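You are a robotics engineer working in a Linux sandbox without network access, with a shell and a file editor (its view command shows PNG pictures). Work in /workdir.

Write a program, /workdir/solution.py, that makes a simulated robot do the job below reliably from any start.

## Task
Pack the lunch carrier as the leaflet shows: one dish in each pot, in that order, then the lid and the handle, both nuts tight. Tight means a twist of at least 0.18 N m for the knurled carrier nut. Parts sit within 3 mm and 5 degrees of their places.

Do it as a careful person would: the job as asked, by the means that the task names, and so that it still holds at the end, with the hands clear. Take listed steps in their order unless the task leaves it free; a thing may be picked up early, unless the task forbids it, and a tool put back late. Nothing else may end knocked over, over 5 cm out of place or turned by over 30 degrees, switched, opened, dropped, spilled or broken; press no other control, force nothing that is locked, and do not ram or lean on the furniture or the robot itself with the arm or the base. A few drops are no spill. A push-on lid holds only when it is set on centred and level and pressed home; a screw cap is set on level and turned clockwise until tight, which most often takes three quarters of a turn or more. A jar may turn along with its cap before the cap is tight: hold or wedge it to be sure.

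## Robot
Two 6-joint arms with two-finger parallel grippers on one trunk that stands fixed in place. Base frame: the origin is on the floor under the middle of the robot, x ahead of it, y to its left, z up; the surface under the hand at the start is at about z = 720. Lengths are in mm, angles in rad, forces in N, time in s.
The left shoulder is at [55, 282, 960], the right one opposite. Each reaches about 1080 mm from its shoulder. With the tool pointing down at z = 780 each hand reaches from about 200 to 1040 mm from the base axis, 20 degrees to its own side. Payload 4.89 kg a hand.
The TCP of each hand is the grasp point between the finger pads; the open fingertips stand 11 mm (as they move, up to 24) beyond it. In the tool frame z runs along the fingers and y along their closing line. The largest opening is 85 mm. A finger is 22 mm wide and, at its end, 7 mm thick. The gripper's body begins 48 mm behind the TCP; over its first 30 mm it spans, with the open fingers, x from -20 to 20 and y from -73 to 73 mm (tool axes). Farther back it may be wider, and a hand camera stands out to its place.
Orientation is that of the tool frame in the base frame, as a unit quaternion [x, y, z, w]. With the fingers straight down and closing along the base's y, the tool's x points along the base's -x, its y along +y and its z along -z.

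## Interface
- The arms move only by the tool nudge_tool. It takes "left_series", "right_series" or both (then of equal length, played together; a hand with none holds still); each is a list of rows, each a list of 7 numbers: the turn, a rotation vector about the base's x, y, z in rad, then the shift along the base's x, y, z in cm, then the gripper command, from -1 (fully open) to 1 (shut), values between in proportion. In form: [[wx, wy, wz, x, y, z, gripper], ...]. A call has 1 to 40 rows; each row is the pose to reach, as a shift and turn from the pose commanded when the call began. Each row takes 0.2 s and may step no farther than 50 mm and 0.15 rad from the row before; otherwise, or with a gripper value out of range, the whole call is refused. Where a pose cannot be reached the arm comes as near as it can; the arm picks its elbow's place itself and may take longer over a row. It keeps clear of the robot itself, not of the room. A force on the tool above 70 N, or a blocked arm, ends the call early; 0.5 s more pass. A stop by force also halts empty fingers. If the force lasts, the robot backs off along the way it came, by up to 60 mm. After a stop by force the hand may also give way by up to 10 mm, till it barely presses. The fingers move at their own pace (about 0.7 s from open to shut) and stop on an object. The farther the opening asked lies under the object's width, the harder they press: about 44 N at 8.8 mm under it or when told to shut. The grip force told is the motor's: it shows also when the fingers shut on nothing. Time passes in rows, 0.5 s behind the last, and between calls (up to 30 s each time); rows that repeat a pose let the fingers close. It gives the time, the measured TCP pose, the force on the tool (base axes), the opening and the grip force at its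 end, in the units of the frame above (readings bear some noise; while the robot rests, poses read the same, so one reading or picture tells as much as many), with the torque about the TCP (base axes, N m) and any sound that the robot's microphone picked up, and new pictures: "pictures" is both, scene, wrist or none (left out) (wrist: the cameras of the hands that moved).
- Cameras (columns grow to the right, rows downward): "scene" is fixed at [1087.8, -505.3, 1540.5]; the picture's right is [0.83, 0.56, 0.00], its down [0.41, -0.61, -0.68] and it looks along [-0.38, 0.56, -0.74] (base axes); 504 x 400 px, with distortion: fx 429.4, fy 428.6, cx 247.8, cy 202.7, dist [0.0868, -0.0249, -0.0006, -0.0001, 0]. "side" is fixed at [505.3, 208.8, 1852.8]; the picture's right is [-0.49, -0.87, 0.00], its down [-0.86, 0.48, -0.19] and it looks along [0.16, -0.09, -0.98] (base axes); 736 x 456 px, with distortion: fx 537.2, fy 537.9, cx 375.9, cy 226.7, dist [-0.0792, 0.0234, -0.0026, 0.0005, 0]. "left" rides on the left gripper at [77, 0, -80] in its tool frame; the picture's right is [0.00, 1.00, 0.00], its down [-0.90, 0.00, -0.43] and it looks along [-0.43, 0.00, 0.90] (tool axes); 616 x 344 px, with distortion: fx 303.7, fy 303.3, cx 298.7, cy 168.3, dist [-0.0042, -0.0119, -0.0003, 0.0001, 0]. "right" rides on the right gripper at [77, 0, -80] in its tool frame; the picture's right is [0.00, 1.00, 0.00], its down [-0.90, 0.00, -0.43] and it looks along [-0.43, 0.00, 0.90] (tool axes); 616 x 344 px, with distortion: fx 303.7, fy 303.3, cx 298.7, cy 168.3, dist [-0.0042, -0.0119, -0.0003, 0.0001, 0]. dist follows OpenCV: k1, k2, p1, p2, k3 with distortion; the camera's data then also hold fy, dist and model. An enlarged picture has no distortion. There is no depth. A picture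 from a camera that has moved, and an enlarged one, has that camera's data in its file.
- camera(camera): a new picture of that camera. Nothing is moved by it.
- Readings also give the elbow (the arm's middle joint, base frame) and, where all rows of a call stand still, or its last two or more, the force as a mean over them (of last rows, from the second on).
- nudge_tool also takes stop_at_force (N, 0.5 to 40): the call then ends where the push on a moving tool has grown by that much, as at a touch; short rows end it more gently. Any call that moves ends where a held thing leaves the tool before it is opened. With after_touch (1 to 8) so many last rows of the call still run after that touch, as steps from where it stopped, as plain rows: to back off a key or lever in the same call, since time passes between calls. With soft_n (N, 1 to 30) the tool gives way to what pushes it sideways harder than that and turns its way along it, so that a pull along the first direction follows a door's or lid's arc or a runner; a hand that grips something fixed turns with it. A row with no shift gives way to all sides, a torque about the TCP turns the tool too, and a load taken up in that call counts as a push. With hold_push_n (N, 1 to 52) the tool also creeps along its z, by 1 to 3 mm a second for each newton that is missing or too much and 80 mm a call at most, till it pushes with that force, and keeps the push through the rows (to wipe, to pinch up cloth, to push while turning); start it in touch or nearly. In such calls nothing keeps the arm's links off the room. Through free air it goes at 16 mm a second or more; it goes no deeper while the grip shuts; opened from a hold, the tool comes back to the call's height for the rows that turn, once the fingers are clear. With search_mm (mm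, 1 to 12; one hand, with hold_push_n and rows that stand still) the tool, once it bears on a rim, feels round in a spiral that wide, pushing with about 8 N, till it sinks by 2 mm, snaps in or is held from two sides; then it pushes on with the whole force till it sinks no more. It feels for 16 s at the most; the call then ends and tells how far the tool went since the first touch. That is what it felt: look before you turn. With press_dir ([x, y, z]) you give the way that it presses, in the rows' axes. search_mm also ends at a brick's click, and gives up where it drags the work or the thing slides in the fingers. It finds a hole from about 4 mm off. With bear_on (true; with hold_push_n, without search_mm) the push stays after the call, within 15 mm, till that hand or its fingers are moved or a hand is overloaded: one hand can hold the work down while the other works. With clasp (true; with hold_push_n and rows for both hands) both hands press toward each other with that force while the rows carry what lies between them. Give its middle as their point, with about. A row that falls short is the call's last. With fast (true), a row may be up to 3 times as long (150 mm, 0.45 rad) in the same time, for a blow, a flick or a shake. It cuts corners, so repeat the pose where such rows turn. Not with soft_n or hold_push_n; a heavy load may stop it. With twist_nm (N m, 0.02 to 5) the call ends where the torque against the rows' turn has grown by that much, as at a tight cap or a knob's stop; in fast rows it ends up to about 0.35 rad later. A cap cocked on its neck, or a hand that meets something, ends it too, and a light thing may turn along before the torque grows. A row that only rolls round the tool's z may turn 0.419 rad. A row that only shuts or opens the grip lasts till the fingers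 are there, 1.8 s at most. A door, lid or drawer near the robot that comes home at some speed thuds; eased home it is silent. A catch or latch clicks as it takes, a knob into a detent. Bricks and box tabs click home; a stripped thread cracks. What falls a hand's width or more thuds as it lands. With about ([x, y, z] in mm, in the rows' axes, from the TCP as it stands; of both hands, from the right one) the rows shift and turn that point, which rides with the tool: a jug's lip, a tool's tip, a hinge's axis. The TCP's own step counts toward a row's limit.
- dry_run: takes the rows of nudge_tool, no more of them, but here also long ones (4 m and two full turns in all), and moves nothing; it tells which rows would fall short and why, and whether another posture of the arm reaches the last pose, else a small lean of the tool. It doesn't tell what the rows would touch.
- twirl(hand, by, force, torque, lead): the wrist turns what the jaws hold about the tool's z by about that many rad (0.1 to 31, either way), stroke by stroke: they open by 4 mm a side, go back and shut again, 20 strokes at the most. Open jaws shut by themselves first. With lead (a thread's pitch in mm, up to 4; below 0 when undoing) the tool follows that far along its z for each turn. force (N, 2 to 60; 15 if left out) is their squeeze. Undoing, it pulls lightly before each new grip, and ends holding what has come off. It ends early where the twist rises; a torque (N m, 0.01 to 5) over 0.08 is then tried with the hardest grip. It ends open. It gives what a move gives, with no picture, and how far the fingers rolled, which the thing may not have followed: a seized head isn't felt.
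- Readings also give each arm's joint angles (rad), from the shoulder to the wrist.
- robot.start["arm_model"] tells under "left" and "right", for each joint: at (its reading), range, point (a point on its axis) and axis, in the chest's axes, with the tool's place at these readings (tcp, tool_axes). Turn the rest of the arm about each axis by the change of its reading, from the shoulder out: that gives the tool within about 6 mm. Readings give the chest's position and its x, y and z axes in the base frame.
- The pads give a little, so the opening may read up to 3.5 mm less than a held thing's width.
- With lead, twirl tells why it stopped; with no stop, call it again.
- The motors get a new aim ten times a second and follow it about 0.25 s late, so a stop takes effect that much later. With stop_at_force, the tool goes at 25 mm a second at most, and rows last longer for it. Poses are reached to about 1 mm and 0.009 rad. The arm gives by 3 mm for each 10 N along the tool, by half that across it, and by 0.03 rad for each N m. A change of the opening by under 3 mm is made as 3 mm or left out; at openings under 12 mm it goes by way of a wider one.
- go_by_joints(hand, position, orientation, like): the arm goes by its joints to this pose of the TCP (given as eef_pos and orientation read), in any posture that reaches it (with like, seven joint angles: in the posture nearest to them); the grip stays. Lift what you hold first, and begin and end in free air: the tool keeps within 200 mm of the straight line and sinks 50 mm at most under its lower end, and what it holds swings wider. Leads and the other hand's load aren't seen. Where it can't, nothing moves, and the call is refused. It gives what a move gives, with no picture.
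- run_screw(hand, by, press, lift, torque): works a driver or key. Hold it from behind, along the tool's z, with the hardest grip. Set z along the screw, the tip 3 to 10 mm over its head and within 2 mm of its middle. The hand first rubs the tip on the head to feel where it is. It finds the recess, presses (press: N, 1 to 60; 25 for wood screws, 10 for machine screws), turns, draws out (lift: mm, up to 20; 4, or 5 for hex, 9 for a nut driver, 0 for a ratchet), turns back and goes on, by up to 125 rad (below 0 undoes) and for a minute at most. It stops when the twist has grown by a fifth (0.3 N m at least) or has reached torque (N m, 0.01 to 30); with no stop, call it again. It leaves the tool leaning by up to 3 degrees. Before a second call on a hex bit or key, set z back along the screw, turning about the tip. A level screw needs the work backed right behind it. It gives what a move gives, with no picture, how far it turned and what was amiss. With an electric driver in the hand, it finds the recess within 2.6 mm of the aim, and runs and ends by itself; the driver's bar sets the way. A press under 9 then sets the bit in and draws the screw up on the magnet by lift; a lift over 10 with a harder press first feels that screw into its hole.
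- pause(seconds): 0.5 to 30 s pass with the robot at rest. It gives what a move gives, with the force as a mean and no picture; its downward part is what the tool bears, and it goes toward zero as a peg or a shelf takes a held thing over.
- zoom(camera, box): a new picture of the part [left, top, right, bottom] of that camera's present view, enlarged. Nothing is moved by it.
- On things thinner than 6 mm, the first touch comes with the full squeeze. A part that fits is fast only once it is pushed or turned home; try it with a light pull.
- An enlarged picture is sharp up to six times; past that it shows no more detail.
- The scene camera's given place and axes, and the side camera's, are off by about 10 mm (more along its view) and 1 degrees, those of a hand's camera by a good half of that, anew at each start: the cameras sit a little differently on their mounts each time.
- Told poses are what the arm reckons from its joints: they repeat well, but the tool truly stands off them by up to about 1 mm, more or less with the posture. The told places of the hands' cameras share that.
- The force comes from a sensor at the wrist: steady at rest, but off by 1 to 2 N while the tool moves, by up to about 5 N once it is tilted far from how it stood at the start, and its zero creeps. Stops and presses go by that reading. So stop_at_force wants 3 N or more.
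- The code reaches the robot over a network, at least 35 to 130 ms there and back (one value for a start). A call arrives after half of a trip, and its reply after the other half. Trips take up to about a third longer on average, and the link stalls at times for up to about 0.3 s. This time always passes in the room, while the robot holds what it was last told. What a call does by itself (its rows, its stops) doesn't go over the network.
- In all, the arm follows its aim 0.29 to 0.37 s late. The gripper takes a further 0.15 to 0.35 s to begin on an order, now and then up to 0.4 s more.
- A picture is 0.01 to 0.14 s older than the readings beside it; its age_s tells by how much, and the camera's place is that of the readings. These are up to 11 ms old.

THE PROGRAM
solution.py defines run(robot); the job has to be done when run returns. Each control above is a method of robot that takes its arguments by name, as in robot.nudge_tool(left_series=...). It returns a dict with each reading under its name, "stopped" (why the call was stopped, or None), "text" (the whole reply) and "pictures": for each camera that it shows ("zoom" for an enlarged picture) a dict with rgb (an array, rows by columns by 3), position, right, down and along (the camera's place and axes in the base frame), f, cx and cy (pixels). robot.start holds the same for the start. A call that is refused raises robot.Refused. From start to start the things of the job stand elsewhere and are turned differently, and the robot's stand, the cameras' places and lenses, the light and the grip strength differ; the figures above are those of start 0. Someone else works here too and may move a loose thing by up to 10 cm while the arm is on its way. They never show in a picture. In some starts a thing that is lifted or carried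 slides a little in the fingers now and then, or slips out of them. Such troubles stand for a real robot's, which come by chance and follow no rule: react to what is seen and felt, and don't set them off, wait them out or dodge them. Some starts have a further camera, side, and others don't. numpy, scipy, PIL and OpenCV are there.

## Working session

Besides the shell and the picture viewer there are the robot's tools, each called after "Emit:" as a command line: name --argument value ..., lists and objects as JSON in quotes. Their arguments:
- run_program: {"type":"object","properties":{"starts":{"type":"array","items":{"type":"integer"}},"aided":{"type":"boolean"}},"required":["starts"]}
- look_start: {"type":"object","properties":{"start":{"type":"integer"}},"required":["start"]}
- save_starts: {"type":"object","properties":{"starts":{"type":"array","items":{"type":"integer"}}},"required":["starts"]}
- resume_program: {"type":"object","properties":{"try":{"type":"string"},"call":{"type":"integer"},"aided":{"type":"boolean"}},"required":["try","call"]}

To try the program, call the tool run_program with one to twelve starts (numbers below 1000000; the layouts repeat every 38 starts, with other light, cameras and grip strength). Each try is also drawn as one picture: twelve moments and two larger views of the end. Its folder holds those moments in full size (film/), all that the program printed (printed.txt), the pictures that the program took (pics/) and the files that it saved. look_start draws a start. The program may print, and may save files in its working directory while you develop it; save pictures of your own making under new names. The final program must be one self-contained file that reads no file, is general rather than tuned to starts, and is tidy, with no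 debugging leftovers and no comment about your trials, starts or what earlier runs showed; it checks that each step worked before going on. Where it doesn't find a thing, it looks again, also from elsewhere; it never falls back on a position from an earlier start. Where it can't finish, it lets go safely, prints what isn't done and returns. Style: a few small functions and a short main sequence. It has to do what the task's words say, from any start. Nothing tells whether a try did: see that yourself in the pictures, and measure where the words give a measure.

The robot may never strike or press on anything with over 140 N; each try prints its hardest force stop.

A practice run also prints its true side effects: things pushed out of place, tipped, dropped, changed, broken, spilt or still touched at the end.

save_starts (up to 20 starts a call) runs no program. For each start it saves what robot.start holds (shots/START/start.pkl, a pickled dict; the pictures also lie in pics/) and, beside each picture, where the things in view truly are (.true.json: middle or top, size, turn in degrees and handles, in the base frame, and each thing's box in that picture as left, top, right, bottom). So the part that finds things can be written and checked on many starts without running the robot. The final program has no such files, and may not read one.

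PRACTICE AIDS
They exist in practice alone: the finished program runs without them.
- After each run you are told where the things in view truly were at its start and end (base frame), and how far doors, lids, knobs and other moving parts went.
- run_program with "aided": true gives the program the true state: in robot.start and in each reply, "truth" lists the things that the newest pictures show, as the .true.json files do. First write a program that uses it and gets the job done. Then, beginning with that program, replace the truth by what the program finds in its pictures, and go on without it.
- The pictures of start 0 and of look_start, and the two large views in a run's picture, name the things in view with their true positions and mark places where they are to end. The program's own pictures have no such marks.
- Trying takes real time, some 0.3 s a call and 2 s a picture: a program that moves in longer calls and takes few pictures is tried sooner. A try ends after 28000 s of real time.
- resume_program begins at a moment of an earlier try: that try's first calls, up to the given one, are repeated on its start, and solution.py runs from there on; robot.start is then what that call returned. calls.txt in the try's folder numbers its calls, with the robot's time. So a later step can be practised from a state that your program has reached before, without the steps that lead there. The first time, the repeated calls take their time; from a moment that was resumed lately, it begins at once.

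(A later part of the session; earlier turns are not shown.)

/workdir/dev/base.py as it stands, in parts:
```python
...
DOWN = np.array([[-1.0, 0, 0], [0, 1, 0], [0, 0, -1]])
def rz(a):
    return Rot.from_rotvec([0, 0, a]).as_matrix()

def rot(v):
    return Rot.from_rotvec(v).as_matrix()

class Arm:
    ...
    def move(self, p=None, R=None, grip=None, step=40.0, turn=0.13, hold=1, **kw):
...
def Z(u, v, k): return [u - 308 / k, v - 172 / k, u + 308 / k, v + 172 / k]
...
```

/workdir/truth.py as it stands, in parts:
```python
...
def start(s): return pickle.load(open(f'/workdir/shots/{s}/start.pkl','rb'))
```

View /tmp/a.png

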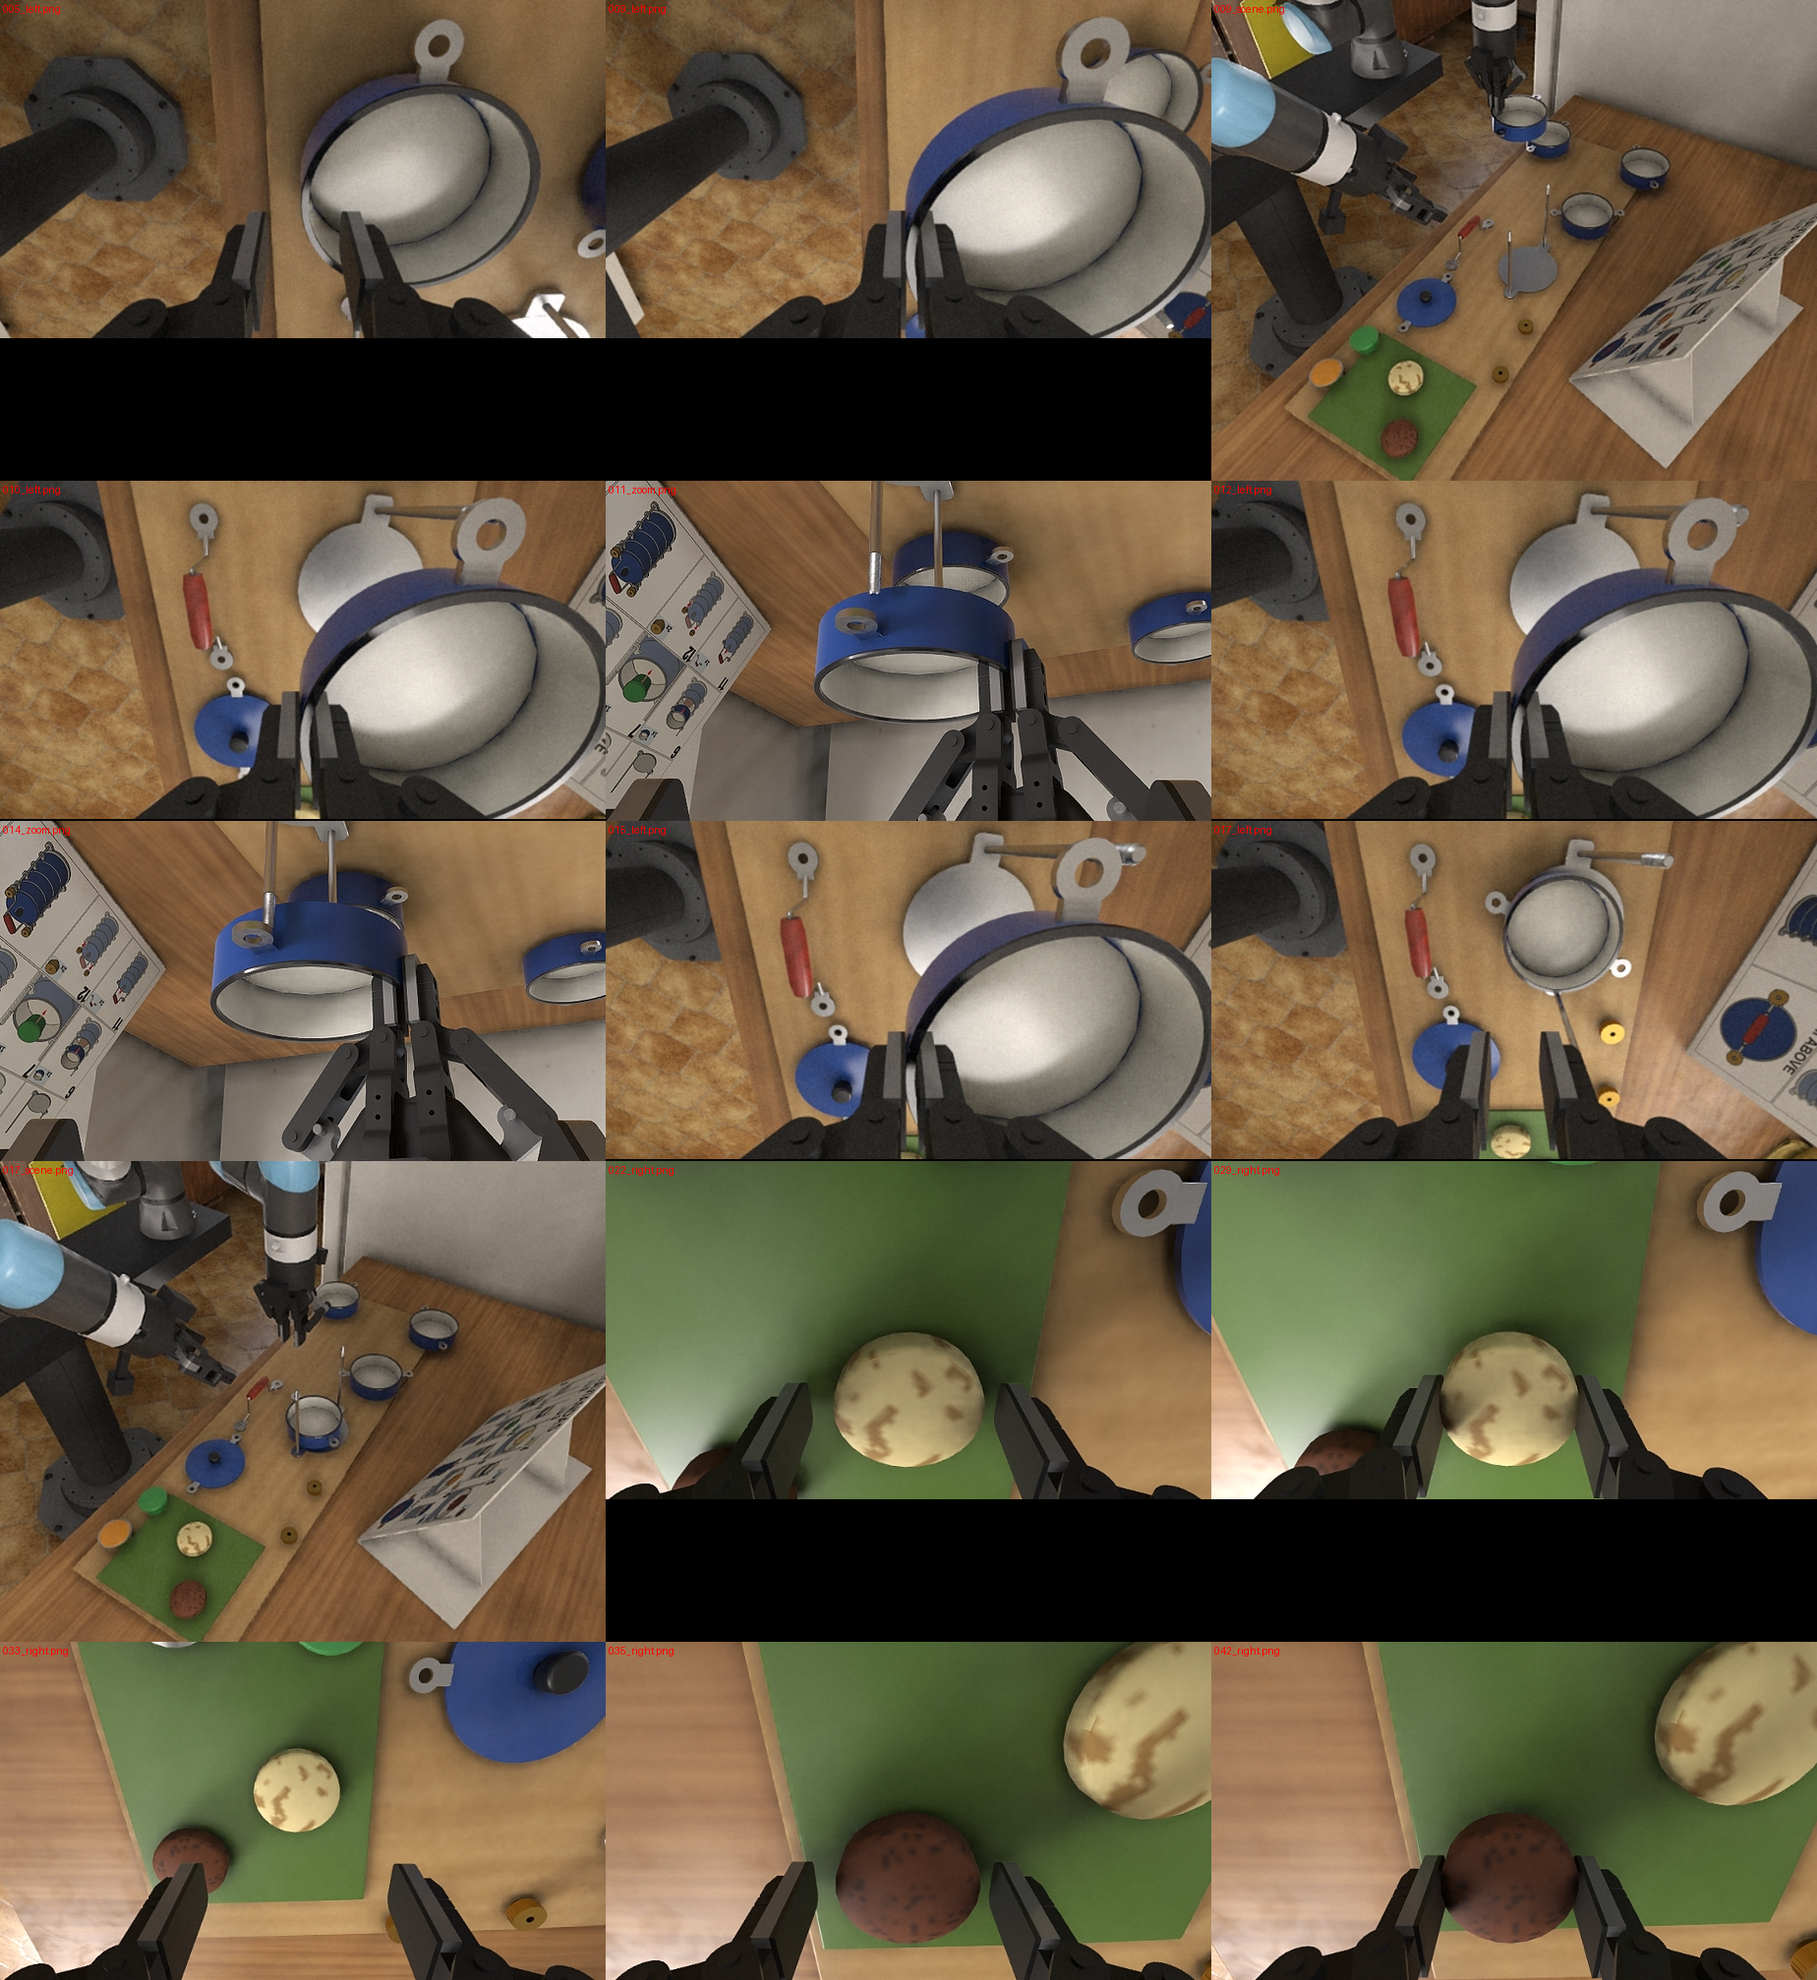

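```bash
cd /workdir; rm /tmp/a.png; python3 - <<'E'
import json
from PIL import Image
import numpy as np
names=['thick corn cake','pork patty','green sauce tub','little caramel flan','knurled carrier nut','carrier lid','carrier handle','carrier pot']
S=80
W=Image.new('RGB',(19*S,len(names)*2*S))
for s in range(38):
    for k,n in enumerate(names):
        cam='left' if n in('carrier pot','carrier handle') else 'right'
        T=[t for t in json.load(open(f'shots/{s}/pics/000_{cam}.true.json'))['things'] if t['name']==n and 'box' in t]
        if not T: continue
        t=T[0] if n!='carrier pot' else T[min(1,len(T)-1)]
        b=t['box']; c=((b[0]+b[2])/2,(b[1]+b[3])/2); h=max(b[2]-b[0],b[3]-b[1])*0.75
        im=Image.open(f'shots/{s}/pics/000_{cam}.png').crop((int(c[0]-h),int(c[1]-h),int(c[0]+h),int(c[1]+h))).resize((S,S),Image.LANCZOS)
        W.paste(im,(S*(s%19),S*(2*k+s//19)))
W.save('/tmp/a.png')
E
```

```text
(no output)
```

View /tmp/a.png

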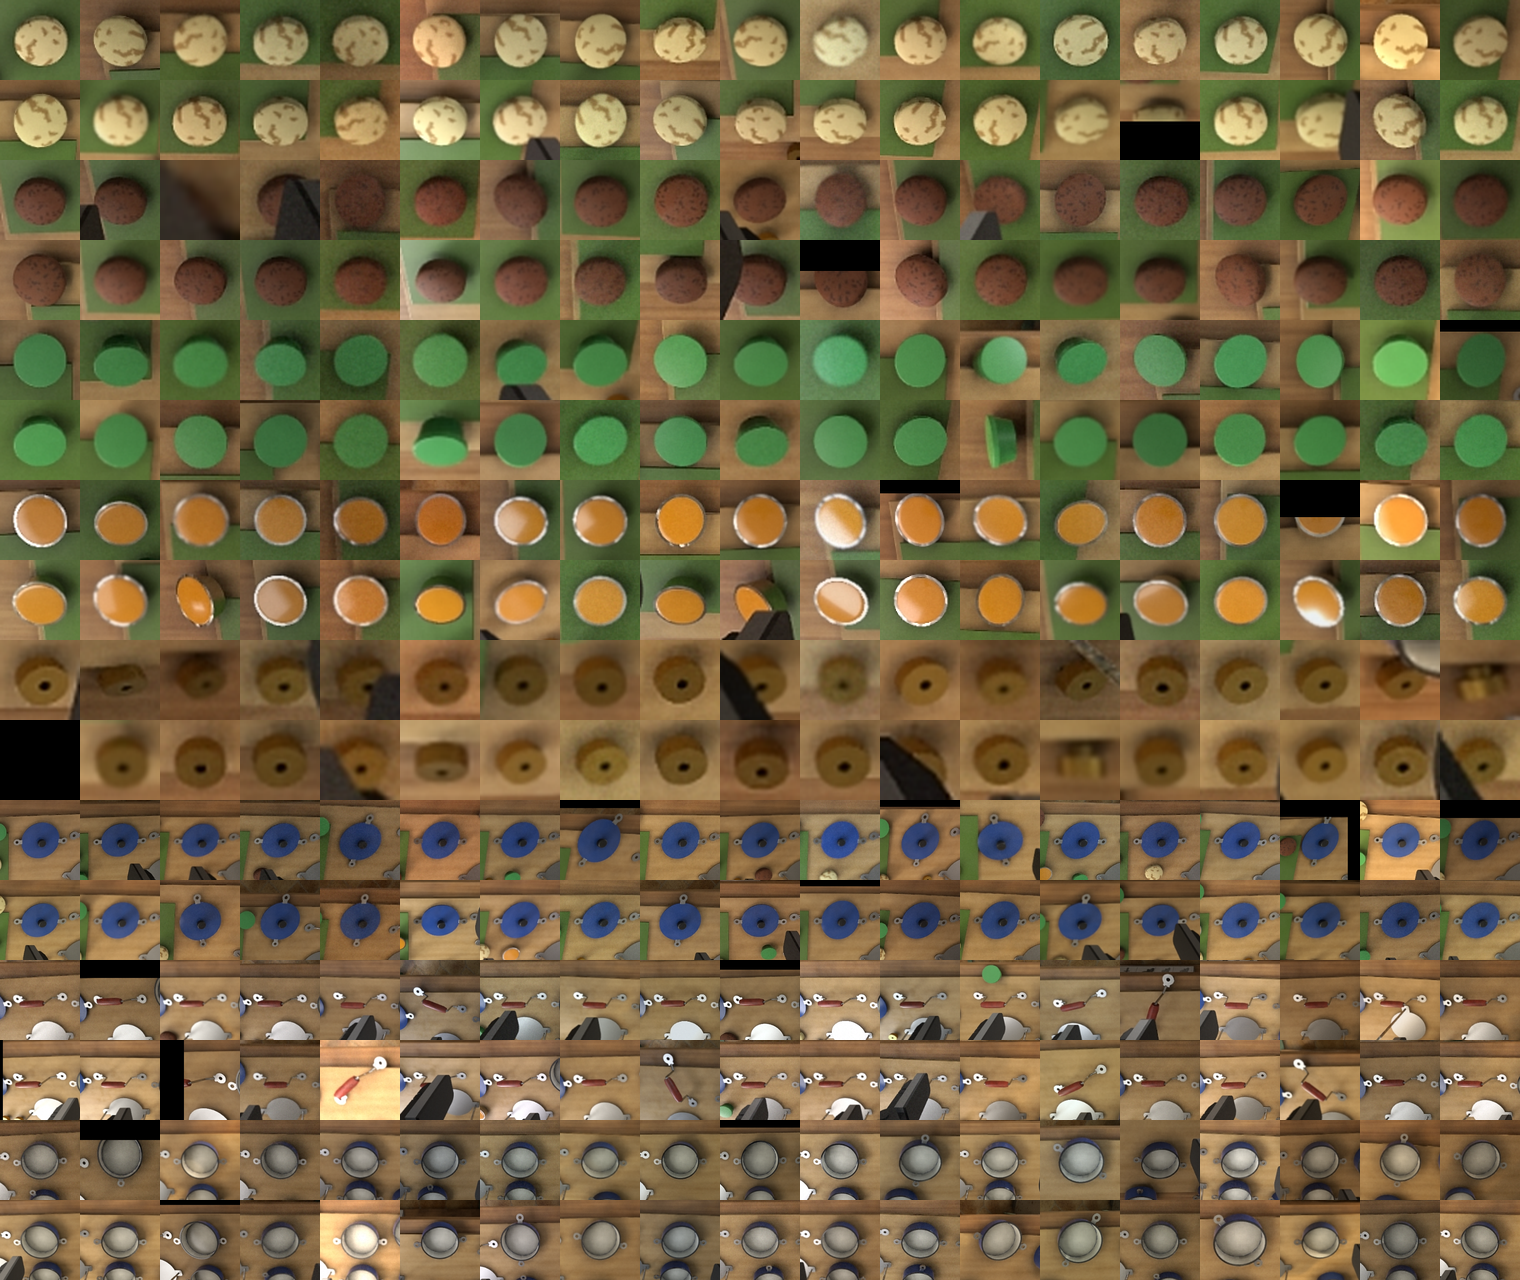

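```bash
cd /workdir; cat > dev/ex4.py <<'E'
import pickle, time
CAM=np.array([77,0,-80.])
def run(robot):
    L, A = Arm(robot,'left'), Arm(robot,'right')
    T=robot.start['truth']; log=[]
    def keep(a,pic,tag,t=None):
        d=dict(pic); d['rgb']=cv2.imencode('.png',pic['rgb'])[1]
        log.append(dict(pic=d,side=a.side,p=a.p,R=a.R,w=a.width,tag=tag,t=t))
    def zoom(a,c,rad,tag,t):
        P=robot.start['pictures'][a.side]
        ax=np.array([[0,1,0],[-.903,0,-.43],[-.43,0,.903]])
        q=ax@(a.R.T@(np.array(c)-a.p)-CAM)
        u,v=P['cx']+P['f']*q[0]/q[2],P['cy']+P['f']*q[1]/q[2]
        k=float(np.clip(172/(rad*P['f']/q[2]),1.0,6))
        u=np.clip(u,308/k,616-308/k); v=np.clip(v,172/k,344-172/k)
        keep(a,robot.zoom(camera=a.side,box=[float(x) for x in Z(u,v,k)])['pictures']['zoom'],tag,t)
    def named(n): return [t for t in T if n in t['name']]
    def home(a): a.move([560,330 if a is L else -330,1080],DOWN)
    home(L); home(A)
    fr=named('frame')[0]
    for a,s in ((L,1),(A,-1)):
        for p in ([600,s*280,1100],[600,s*100,1100]):
            r=a.move(p,rot([0,0.1,0])@DOWN,pictures='wrist'); keep(a,r['pictures'][a.side],'survey')
        t=min(named('pot'),key=lambda t:t['centre'][0]+t['centre'][1]) if a is L else named('lid')[0]
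        c=np.array(t['centre']); c[2]=t['foot_top_z'][1]-(0 if a is L else 20)
        for z,yaws in ((940,(0,2,-2)),(1130,(0,))):
            for y in yaws:
                if y==-2: a.move(R=DOWN,hold=0)
                a.move([c[0],c[1],z],rz(y)@DOWN,turn=0.4 if y else 0.14); zoom(a,c,88,'cal%d'%z,t)
            a.move(R=DOWN,turn=0.4)
        for yaw,tilt in ((0,0.5),(1.57*s,-0.3)):
            R=rz(yaw)@rot([0,tilt,0])@DOWN
            a.move(c-R@(CAM+np.array([-.43,0,.903])*320),R); zoom(a,c,88,'caltilt',t)
        c=np.array(fr['centre'])
        for y in (0,1.57*s):
            a.move([c[0],c[1],1000],rz(y)@DOWN); zoom(a,c+[0,0,10],125,'frame',fr)
        a.move(R=DOWN)
        for t in (named('pot')+named('handle') if a is L else named('lid')+named('corn')+named('patty')+named('tub')+named('flan')+named('nut')):
            c=np.array(t['centre'])
            for dy in (-90,90):
                a.move([c[0]-50,c[1]+dy-(60 if c[1]>400 else 0),960],DOWN); zoom(a,c,t['size'][0]/2+15,'pair',t)
        home(a)
    pickle.dump(log,open('log.pkl','wb'))
E
cat dev/base.py dev/ex4.py > solution.py
```

```text
(no output)
```

Emit:
run_program --starts '[0,10,17,18,31,35,21,32]' --aided true

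```text
start 0: the program ran to its end; ended at 136 s after 96 calls; force stops 0; side effects: none; picture: runs/006_start0/film.png
truly, at the start (base frame, mm): lunch carrier frame middle [749.0, 70.0, 816.0], turned -88.0 degrees; carrier pot middle [783.0, 250.0, 749.0], turned -148.0 degrees; thick corn cake middle [707.0, -240.0, 744.0], turned 49.0 degrees; carrier pot middle [620.0, 240.0, 749.0], turned -88.0 degrees; pork patty middle [765.0, -319.0, 745.0], turned -88.0 degrees; carrier pot middle [822.0, 459.0, 749.0], turned -49.0 degrees; green sauce tub middle [603.0, -225.0, 744.0], turned 177.0 degrees; carrier pot middle [579.0, 438.0, 749.0], turned 82.0 degrees; little caramel flan middle [597.0, -304.0, 742.0], turned -23.0 degrees; carrier lid middle [634.0, -99.0, 744.0], turned -88.0 degrees; carrier handle middle [614.0, 65.0, 760.0], turned -88.0 degrees; knurled carrier nut middle [819.0, -49.0, 738.0], turned -160.0 degrees; knurled carrier nut middle [833.0, -151.0, 738.0], turned -48.0 degrees; green serving mat middle [713.0, -276.0, 732.0], turned -88.0 degrees; lunch board middle [699.0, 68.0, 725.0], turned -88.0 degrees
truly, at the end (base frame, mm): lunch carrier frame middle [749.0, 70.0, 816.0], turned -88.0 degrees; carrier pot middle [783.0, 250.0, 749.0], turned -148.0 degrees; thick corn cake middle [707.0, -240.0, 744.0], turned 49.0 degrees; carrier pot middle [620.0, 240.0, 749.0], turned -88.0 degrees; pork patty middle [765.0, -319.0, 745.0], turned -88.0 degrees; carrier pot middle [822.0, 459.0, 749.0], turned -49.0 degrees; green sauce tub middle [603.0, -225.0, 744.0], turned 177.0 degrees; carrier pot middle [579.0, 438.0, 749.0], turned 82.0 degrees; little caramel flan middle [597.0, -304.0, 742.0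], turned -23.0 degrees; carrier lid middle [634.0, -99.0, 744.0], turned -88.0 degrees; carrier handle middle [614.0, 65.0, 760.0], turned -88.0 degrees; knurled carrier nut middle [819.0, -49.0, 738.0], turned -160.0 degrees; knurled carrier nut middle [833.0, -151.0, 738.0], turned -48.0 degrees; green serving mat middle [713.0, -276.0, 732.0], turned -88.0 degrees

start 10: the program ran to its end; ended at 136 s after 96 calls; force stops 0; side effects: none; picture: runs/006_start10/film.png
truly, at the start (base frame, mm): lunch carrier frame middle [755.0, -7.0, 816.0], turned -90.0 degrees; carrier pot middle [790.0, 169.0, 749.0], turned 98.0 degrees; thick corn cake middle [757.0, -195.0, 740.0], turned -47.0 degrees; carrier pot middle [633.0, 168.0, 749.0], turned -90.0 degrees; pork patty middle [594.0, -317.0, 744.0], turned 29.0 degrees; carrier pot middle [786.0, 443.0, 747.0], turned 177.0 degrees; green sauce tub middle [677.0, -345.0, 745.0], turned 160.0 degrees; carrier pot middle [618.0, 413.0, 749.0], turned 103.0 degrees; little caramel flan middle [571.0, -418.0, 740.0], turned 21.0 degrees; carrier lid middle [633.0, -172.0, 744.0], turned -90.0 degrees; carrier handle middle [620.0, -7.0, 760.0], turned -90.0 degrees; knurled carrier nut middle [836.0, -261.0, 738.0], turned -17.0 degrees; knurled carrier nut middle [787.0, -126.0, 738.0], turned -98.0 degrees; green serving mat middle [705.0, -352.0, 732.0], turned -90.0 degrees; lunch board middle [705.0, -7.0, 725.0], turned -90.0 degrees
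truly, at the end (base frame, mm): lunch carrier frame middle [755.0, -7.0, 816.0], turned -90.0 degrees; carrier pot middle [790.0, 169.0, 749.0], turned 98.0 degrees; thick corn cake middle [757.0, -195.0, 740.0], turned -47.0 degrees; carrier pot middle [633.0, 168.0, 749.0], turned -90.0 degrees; pork patty middle [594.0, -317.0, 744.0], turned 29.0 degrees; carrier pot middle [786.0, 443.0, 747.0], turned 177.0 degrees; green sauce tub middle [677.0, -345.0, 745.0], turned 160.0 degrees; carrier pot middle [618.0, 413.0, 749.0], turned 103.0 degrees; little caramel flan middle [571.0, -418.0, 740.0], turned 21.0 degrees; carrier lid middle [633.0, -172.0, 744.0], turned -90.0 degrees; carrier handle middle [620.0, -7.0, 760.0], turned -90.0 degrees; knurled carrier nut middle [836.0, -261.0, 738.0], turned -17.0 degrees; knurled carrier nut middle [787.0, -126.0, 738.0], turned -98.0 degrees; green serving mat middle [705.0, -352.0, 732.0], turned -90.0 degrees
truly, parts that move: fridge door turns from 0 (shut) to 120 (open) degrees: 0 at the start, 0 to 0 on the way, 0 at the end

start 17: the program ran to its end; ended at 130 s after 96 calls; force stops 0; side effects: none; picture: runs/006_start17/film.png
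truly, at the start (base frame, mm): lunch carrier frame middle [839.0, 30.0, 816.0], turned -2.0 degrees; carrier pot middle [900.0, 189.0, 749.0], turned -94.0 degrees; thick corn cake middle [646.0, -270.0, 738.0], turned 152.0 degrees; carrier pot middle [725.0, 232.0, 749.0], turned 172.0 degrees; pork patty middle [818.0, -390.0, 745.0], turned -62.0 degrees; carrier pot middle [936.0, 426.0, 749.0], turned 83.0 degrees; green sauce tub middle [784.0, -268.0, 745.0], turned -178.0 degrees; carrier pot middle [727.0, 393.0, 749.0], turned -168.0 degrees; little caramel flan middle [681.0, -358.0, 742.0], turned 87.0 degrees; carrier lid middle [735.0, -142.0, 744.0], turned -94.0 degrees; carrier handle middle [732.0, 24.0, 760.0], turned -94.0 degrees; knurled carrier nut middle [992.0, 194.0, 728.0], turned 9.0 degrees; knurled carrier nut middle [949.0, -173.0, 738.0], turned 119.0 degrees; green serving mat middle [796.0, -326.0, 732.0], turned -94.0 degrees; lunch board middle [817.0, 18.0, 725.0], turned -94.0 degrees
truly, at the end (base frame, mm): lunch carrier frame middle [839.0, 30.0, 816.0], turned -2.0 degrees; carrier pot middle [900.0, 189.0, 749.0], turned -94.0 degrees; thick corn cake middle [646.0, -270.0, 738.0], turned 152.0 degrees; carrier pot middle [725.0, 232.0, 749.0], turned 172.0 degrees; pork patty middle [818.0, -390.0, 745.0], turned -62.0 degrees; carrier pot middle [936.0, 426.0, 749.0], turned 83.0 degrees; green sauce tub middle [784.0, -268.0, 745.0], turned -178.0 degrees; carrier pot middle [727.0, 393.0, 749.0], turned -168.0 degrees; little caramel flan middle [681.0, -358.0, 742.0], turned 87.0 degrees; carrier lid middle [735.0, -142.0, 744.0], turned -94.0 degrees; carrier handle middle [732.0, 24.0, 760.0], turned -94.0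 degrees; knurled carrier nut middle [992.0, 194.0, 728.0], turned 9.0 degrees; knurled carrier nut middle [949.0, -173.0, 738.0], turned 119.0 degrees; green serving mat middle [796.0, -326.0, 732.0], turned -94.0 degrees
truly, parts that move: fridge door turns from 0 (shut) to 120 (open) degrees: 0 at the start, 0 to 0 on the way, 0 at the end
short [ 3.1992573   0.4        -6.16716023]
short [14.   6.6  9.1]
short [13.4  7.4  8.7]
short [ 92.9 109.7   0.9]
short [ 93.3 287.4   0.6]
short [ 1.  31.2  0.4]

start 18: the program ran to its end; ended at 131 s after 96 calls; force stops 0; side effects: none; picture: runs/006_start18/film.png
truly, at the start (base frame, mm): lunch carrier frame middle [755.0, 43.0, 816.0], turned -90.0 degrees; carrier pot middle [777.0, 218.0, 749.0], turned -90.0 degrees; thick corn cake middle [749.0, -243.0, 744.0], turned 142.0 degrees; carrier pot middle [627.0, 270.0, 749.0], turned 79.0 degrees; pork patty middle [755.0, -347.0, 745.0], turned -90.0 degrees; carrier pot middle [841.0, 415.0, 749.0], turned 116.0 degrees; green sauce tub middle [599.0, -244.0, 744.0], turned -171.0 degrees; carrier pot middle [603.0, 495.0, 747.0], turned -124.0 degrees; little caramel flan middle [628.0, -365.0, 744.0], turned -104.0 degrees; carrier lid middle [633.0, -122.0, 744.0], turned -90.0 degrees; carrier handle middle [620.0, 43.0, 760.0], turned -90.0 degrees; knurled carrier nut middle [859.0, -130.0, 732.0], turned -13.0 degrees; knurled carrier nut middle [781.0, -85.0, 738.0], turned 81.0 degrees; green serving mat middle [705.0, -302.0, 732.0], turned -90.0 degrees; lunch board middle [705.0, 43.0, 725.0], turned -90.0 degrees
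truly, at the end (base frame, mm): lunch carrier frame middle [755.0, 43.0, 816.0], turned -90.0 degrees; carrier pot middle [777.0, 218.0, 749.0], turned -90.0 degrees; thick corn cake middle [749.0, -243.0, 744.0], turned 142.0 degrees; carrier pot middle [627.0, 270.0, 749.0], turned 79.0 degrees; pork patty middle [755.0, -347.0, 745.0], turned -90.0 degrees; carrier pot middle [841.0, 415.0, 749.0], turned 116.0 degrees; green sauce tub middle [599.0, -244.0, 744.0], turned -171.0 degrees; carrier pot middle [603.0, 495.0, 747.0], turned -124.0 degrees; little caramel flan middle [628.0, -365.0, 744.0], turned -104.0 degrees; carrier lid middle [633.0, -122.0, 744.0], turned -90.0 degrees; carrier handle middle [620.0, 43.0, 760.0], turned -90.0 degrees; knurled carrier nut middle [859.0, -130.0, 732.0], turned -13.0 degrees; knurled carrier nut middle [781.0, -85.0, 738.0], turned 81.0 degrees; green serving mat middle [705.0, -302.0, 732.0], turned -90.0 degrees
truly, parts that move: fridge door turns from 0 (shut) to 120 (open) degrees: 0 at the start, 0 to 0 on the way, 0 at the end

start 31: the program ran to its end; ended at 136 s after 96 calls; force stops 0; side effects: none; picture: runs/006_start31/film.png
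truly, at the start (base frame, mm): lunch carrier frame middle [753.0, 41.0, 816.0], turned -92.0 degrees; carrier pot middle [781.0, 216.0, 749.0], turned -92.0 degrees; thick corn cake middle [701.0, -257.0, 744.0], turned 71.0 degrees; carrier pot middle [580.0, 302.0, 749.0], turned -103.0 degrees; pork patty middle [721.0, -345.0, 745.0], turned -146.0 degrees; carrier pot middle [850.0, 438.0, 749.0], turned -27.0 degrees; green sauce tub middle [626.0, -418.0, 741.0], turned -171.0 degrees; carrier pot middle [628.0, 477.0, 749.0], turned -180.0 degrees; little caramel flan middle [557.0, -305.0, 740.0], turned -88.0 degrees; carrier lid middle [625.0, -119.0, 744.0], turned -92.0 degrees; carrier handle middle [618.0, 46.0, 760.0], turned -92.0 degrees; knurled carrier nut middle [812.0, -156.0, 738.0], turned 84.0 degrees; knurled carrier nut middle [788.0, -103.0, 738.0], turned -156.0 degrees; green serving mat middle [691.0, -302.0, 732.0], turned -92.0 degrees; lunch board middle [703.0, 43.0, 725.0], turned -92.0 degrees
truly, at the end (base frame, mm): lunch carrier frame middle [753.0, 41.0, 816.0], turned -92.0 degrees; carrier pot middle [781.0, 216.0, 749.0], turned -92.0 degrees; thick corn cake middle [701.0, -257.0, 744.0], turned 71.0 degrees; carrier pot middle [580.0, 302.0, 749.0], turned -103.0 degrees; pork patty middle [721.0, -345.0, 745.0], turned -146.0 degrees; carrier pot middle [850.0, 438.0, 749.0], turned -27.0 degrees; green sauce tub middle [626.0, -418.0, 741.0], turned -171.0 degrees; carrier pot middle [628.0, 477.0, 749.0], turned -180.0 degrees; little caramel flan middle [557.0, -305.0, 740.0], turned -88.0 degrees; carrier lid middle [625.0, -119.0, 744.0], turned -92.0 degrees; carrier handle middle [618.0, 46.0, 760.0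], turned -92.0 degrees; knurled carrier nut middle [812.0, -156.0, 738.0], turned 84.0 degrees; knurled carrier nut middle [788.0, -103.0, 738.0], turned -156.0 degrees; green serving mat middle [691.0, -302.0, 732.0], turned -92.0 degrees
truly, parts that move: fridge door turns from 0 (shut) to 120 (open) degrees: 0 at the start, 0 to 0 on the way, 0 at the end

start 35: the program ran to its end; ended at 128 s after 96 calls; force stops 0; side effects: none; picture: runs/006_start35/film.png
truly, at the start (base frame, mm): lunch carrier frame middle [840.0, 45.0, 816.0], turned -89.0 degrees; carrier pot middle [913.0, 266.0, 749.0], turned -114.0 degrees; thick corn cake middle [884.0, -236.0, 744.0], turned 168.0 degrees; carrier pot middle [715.0, 218.0, 749.0], turned -89.0 degrees; pork patty middle [848.0, -372.0, 745.0], turned -143.0 degrees; carrier pot middle [901.0, 463.0, 749.0], turned 142.0 degrees; green sauce tub middle [657.0, -270.0, 741.0], turned -113.0 degrees; carrier pot middle [662.0, 474.0, 749.0], turned 118.0 degrees; little caramel flan middle [762.0, -407.0, 737.0], turned -24.0 degrees; carrier lid middle [718.0, -133.0, 744.0], turned -95.0 degrees; carrier handle middle [685.0, 29.0, 760.0], turned 44.0 degrees; knurled carrier nut middle [951.0, -141.0, 733.0], turned -87.0 degrees; knurled carrier nut middle [872.0, -119.0, 738.0], turned 10.0 degrees; green serving mat middle [794.0, -301.0, 732.0], turned -89.0 degrees; lunch board middle [790.0, 44.0, 725.0], turned -89.0 degrees
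truly, at the end (base frame, mm): lunch carrier frame middle [840.0, 45.0, 816.0], turned -89.0 degrees; carrier pot middle [913.0, 266.0, 749.0], turned -114.0 degrees; thick corn cake middle [884.0, -236.0, 744.0], turned 168.0 degrees; carrier pot middle [715.0, 218.0, 749.0], turned -89.0 degrees; pork patty middle [848.0, -372.0, 745.0], turned -143.0 degrees; carrier pot middle [901.0, 463.0, 749.0], turned 142.0 degrees; green sauce tub middle [657.0, -270.0, 741.0], turned -113.0 degrees; carrier pot middle [662.0, 474.0, 749.0], turned 118.0 degrees; little caramel flan middle [762.0, -407.0, 737.0], turned -24.0 degrees; carrier lid middle [718.0, -133.0, 744.0], turned -95.0 degrees; carrier handle middle [685.0, 29.0, 760.0], turned 44.0 degrees; knurled carrier nut middle [951.0, -141.0, 733.0], turned -87.0 degrees; knurled carrier nut middle [872.0, -119.0, 738.0], turned 10.0 degrees; green serving mat middle [794.0, -301.0, 732.0], turned -89.0 degrees
truly, parts that move: fridge door turns from 0 (shut) to 120 (open) degrees: 0 at the start, 0 to 0 on the way, 0 at the end
short [21.3  9.9 12.5]
short [20.3 10.2 13. ]
short [ 1.3 72.   0.1]

start 21: the program ran to its end; ended at 135 s after 96 calls; force stops 0; side effects: none; picture: runs/006_start21/film.png
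truly, at the start (base frame, mm): lunch carrier frame middle [798.0, -55.0, 816.0], turned -91.0 degrees; carrier pot middle [822.0, 120.0, 749.0], turned -91.0 degrees; thick corn cake middle [795.0, -355.0, 744.0], turned -91.0 degrees; carrier pot middle [678.0, 121.0, 749.0], turned -91.0 degrees; pork patty middle [763.0, -473.0, 745.0], turned 156.0 degrees; carrier pot middle [855.0, 369.0, 749.0], turned 8.0 degrees; green sauce tub middle [609.0, -392.0, 741.0], turned -15.0 degrees; carrier pot middle [653.0, 342.0, 749.0], turned -62.0 degrees; little caramel flan middle [643.0, -498.0, 739.0], turned 172.0 degrees; carrier lid middle [697.0, -243.0, 744.0], turned -168.0 degrees; carrier handle middle [663.0, -54.0, 760.0], turned -91.0 degrees; knurled carrier nut middle [873.0, -318.0, 738.0], turned -62.0 degrees; knurled carrier nut middle [925.0, 20.0, 728.0], turned -145.0 degrees; green serving mat middle [745.0, -400.0, 732.0], turned -91.0 degrees; lunch board middle [748.0, -55.0, 725.0], turned -91.0 degrees
truly, at the end (base frame, mm): lunch carrier frame middle [798.0, -55.0, 816.0], turned -91.0 degrees; carrier pot middle [822.0, 120.0, 749.0], turned -91.0 degrees; thick corn cake middle [795.0, -355.0, 744.0], turned -91.0 degrees; carrier pot middle [678.0, 121.0, 749.0], turned -91.0 degrees; pork patty middle [763.0, -473.0, 745.0], turned 156.0 degrees; carrier pot middle [855.0, 369.0, 749.0], turned 8.0 degrees; green sauce tub middle [609.0, -392.0, 741.0], turned -15.0 degrees; carrier pot middle [653.0, 342.0, 749.0], turned -62.0 degrees; little caramel flan middle [643.0, -498.0, 739.0], turned 172.0 degrees; carrier lid middle [697.0, -243.0, 744.0], turned -168.0 degrees; carrier handle middle [663.0, -54.0, 760.0], turned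 -91.0 degrees; knurled carrier nut middle [873.0, -318.0, 738.0], turned -62.0 degrees; knurled carrier nut middle [925.0, 20.0, 728.0], turned -145.0 degrees; green serving mat middle [745.0, -400.0, 732.0], turned -91.0 degrees
truly, parts that move: fridge door turns from 0 (shut) to 120 (open) degrees: -0 at the start, -0 to -0 on the way, -0 at the end
short [  0.6 165.6   0.3]

start 32: the program ran to its end; ended at 126 s after 96 calls; force stops 0; side effects: none; picture: runs/006_start32/film.png
truly, at the start (base frame, mm): lunch carrier frame middle [807.0, 0.0, 816.0], turned -89.0 degrees; carrier pot middle [825.0, 175.0, 749.0], turned -89.0 degrees; thick corn cake middle [808.0, -220.0, 740.0], turned 156.0 degrees; carrier pot middle [634.0, 268.0, 749.0], turned 151.0 degrees; pork patty middle [799.0, -311.0, 745.0], turned 133.0 degrees; carrier pot middle [889.0, 355.0, 749.0], turned 160.0 degrees; green sauce tub middle [655.0, -300.0, 744.0], turned -2.0 degrees; carrier pot middle [634.0, 443.0, 748.0], turned -7.0 degrees; little caramel flan middle [745.0, -396.0, 744.0], turned -78.0 degrees; carrier lid middle [664.0, -183.0, 744.0], turned 178.0 degrees; carrier handle middle [689.0, 30.0, 760.0], turned 115.0 degrees; knurled carrier nut middle [839.0, -114.0, 738.0], turned -1.0 degrees; knurled carrier nut middle [924.0, -191.0, 730.0], turned 150.0 degrees; lunch board middle [757.0, -1.0, 725.0], turned -89.0 degrees; green serving mat middle [766.0, -346.0, 732.0], turned -89.0 degrees
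truly, at the end (base frame, mm): lunch carrier frame middle [807.0, 0.0, 816.0], turned -89.0 degrees; carrier pot middle [825.0, 175.0, 749.0], turned -89.0 degrees; thick corn cake middle [808.0, -220.0, 740.0], turned 156.0 degrees; carrier pot middle [634.0, 268.0, 749.0], turned 151.0 degrees; pork patty middle [799.0, -311.0, 745.0], turned 133.0 degrees; carrier pot middle [889.0, 355.0, 749.0], turned 160.0 degrees; green sauce tub middle [655.0, -300.0, 744.0], turned -2.0 degrees; carrier pot middle [634.0, 443.0, 748.0], turned -7.0 degrees; little caramel flan middle [745.0, -396.0, 744.0], turned -78.0 degrees; carrier lid middle [664.0, -183.0, 744.0], turned 178.0 degrees; carrier handle middle [689.0, 30.0, 760.0], turned 115.0 degrees; knurled carrier nut middle [839.0, -114.0, 738.0], turned -1.0 degrees; knurled carrier nut middle [924.0, -191.0, 730.0], turned 150.0 degrees; green serving mat middle [766.0, -346.0, 732.0], turned -89.0 degrees
truly, parts that move: fridge door turns from 0 (shut) to 120 (open) degrees: 0 at the start, 0 to 0 on the way, 0 at the end
```

```bash
cd /workdir; ls runs runs/*start35; cat runs/*/printed.txt | grep short
```

```text
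runs:
003_start0
004_start0
005_start0
006_start0
006_start10
006_start17
006_start18
006_start21
006_start31
006_start32
006_start35

runs/006_start35:
calls.txt
film
film.png
log.pkl
pics
printed.txt
solution.py
short [ 3.1992573   0.4        -6.16716023]
short [14.   6.6  9.1]
short [13.4  7.4  8.7]
short [ 92.9 109.7   0.9]
short [ 93.3 287.4   0.6]
short [ 1.  31.2  0.4]
short [  0.6 165.6   0.3]
short [21.3  9.9 12.5]
short [20.3 10.2 13. ]
short [ 1.3 72.   0.1]
```

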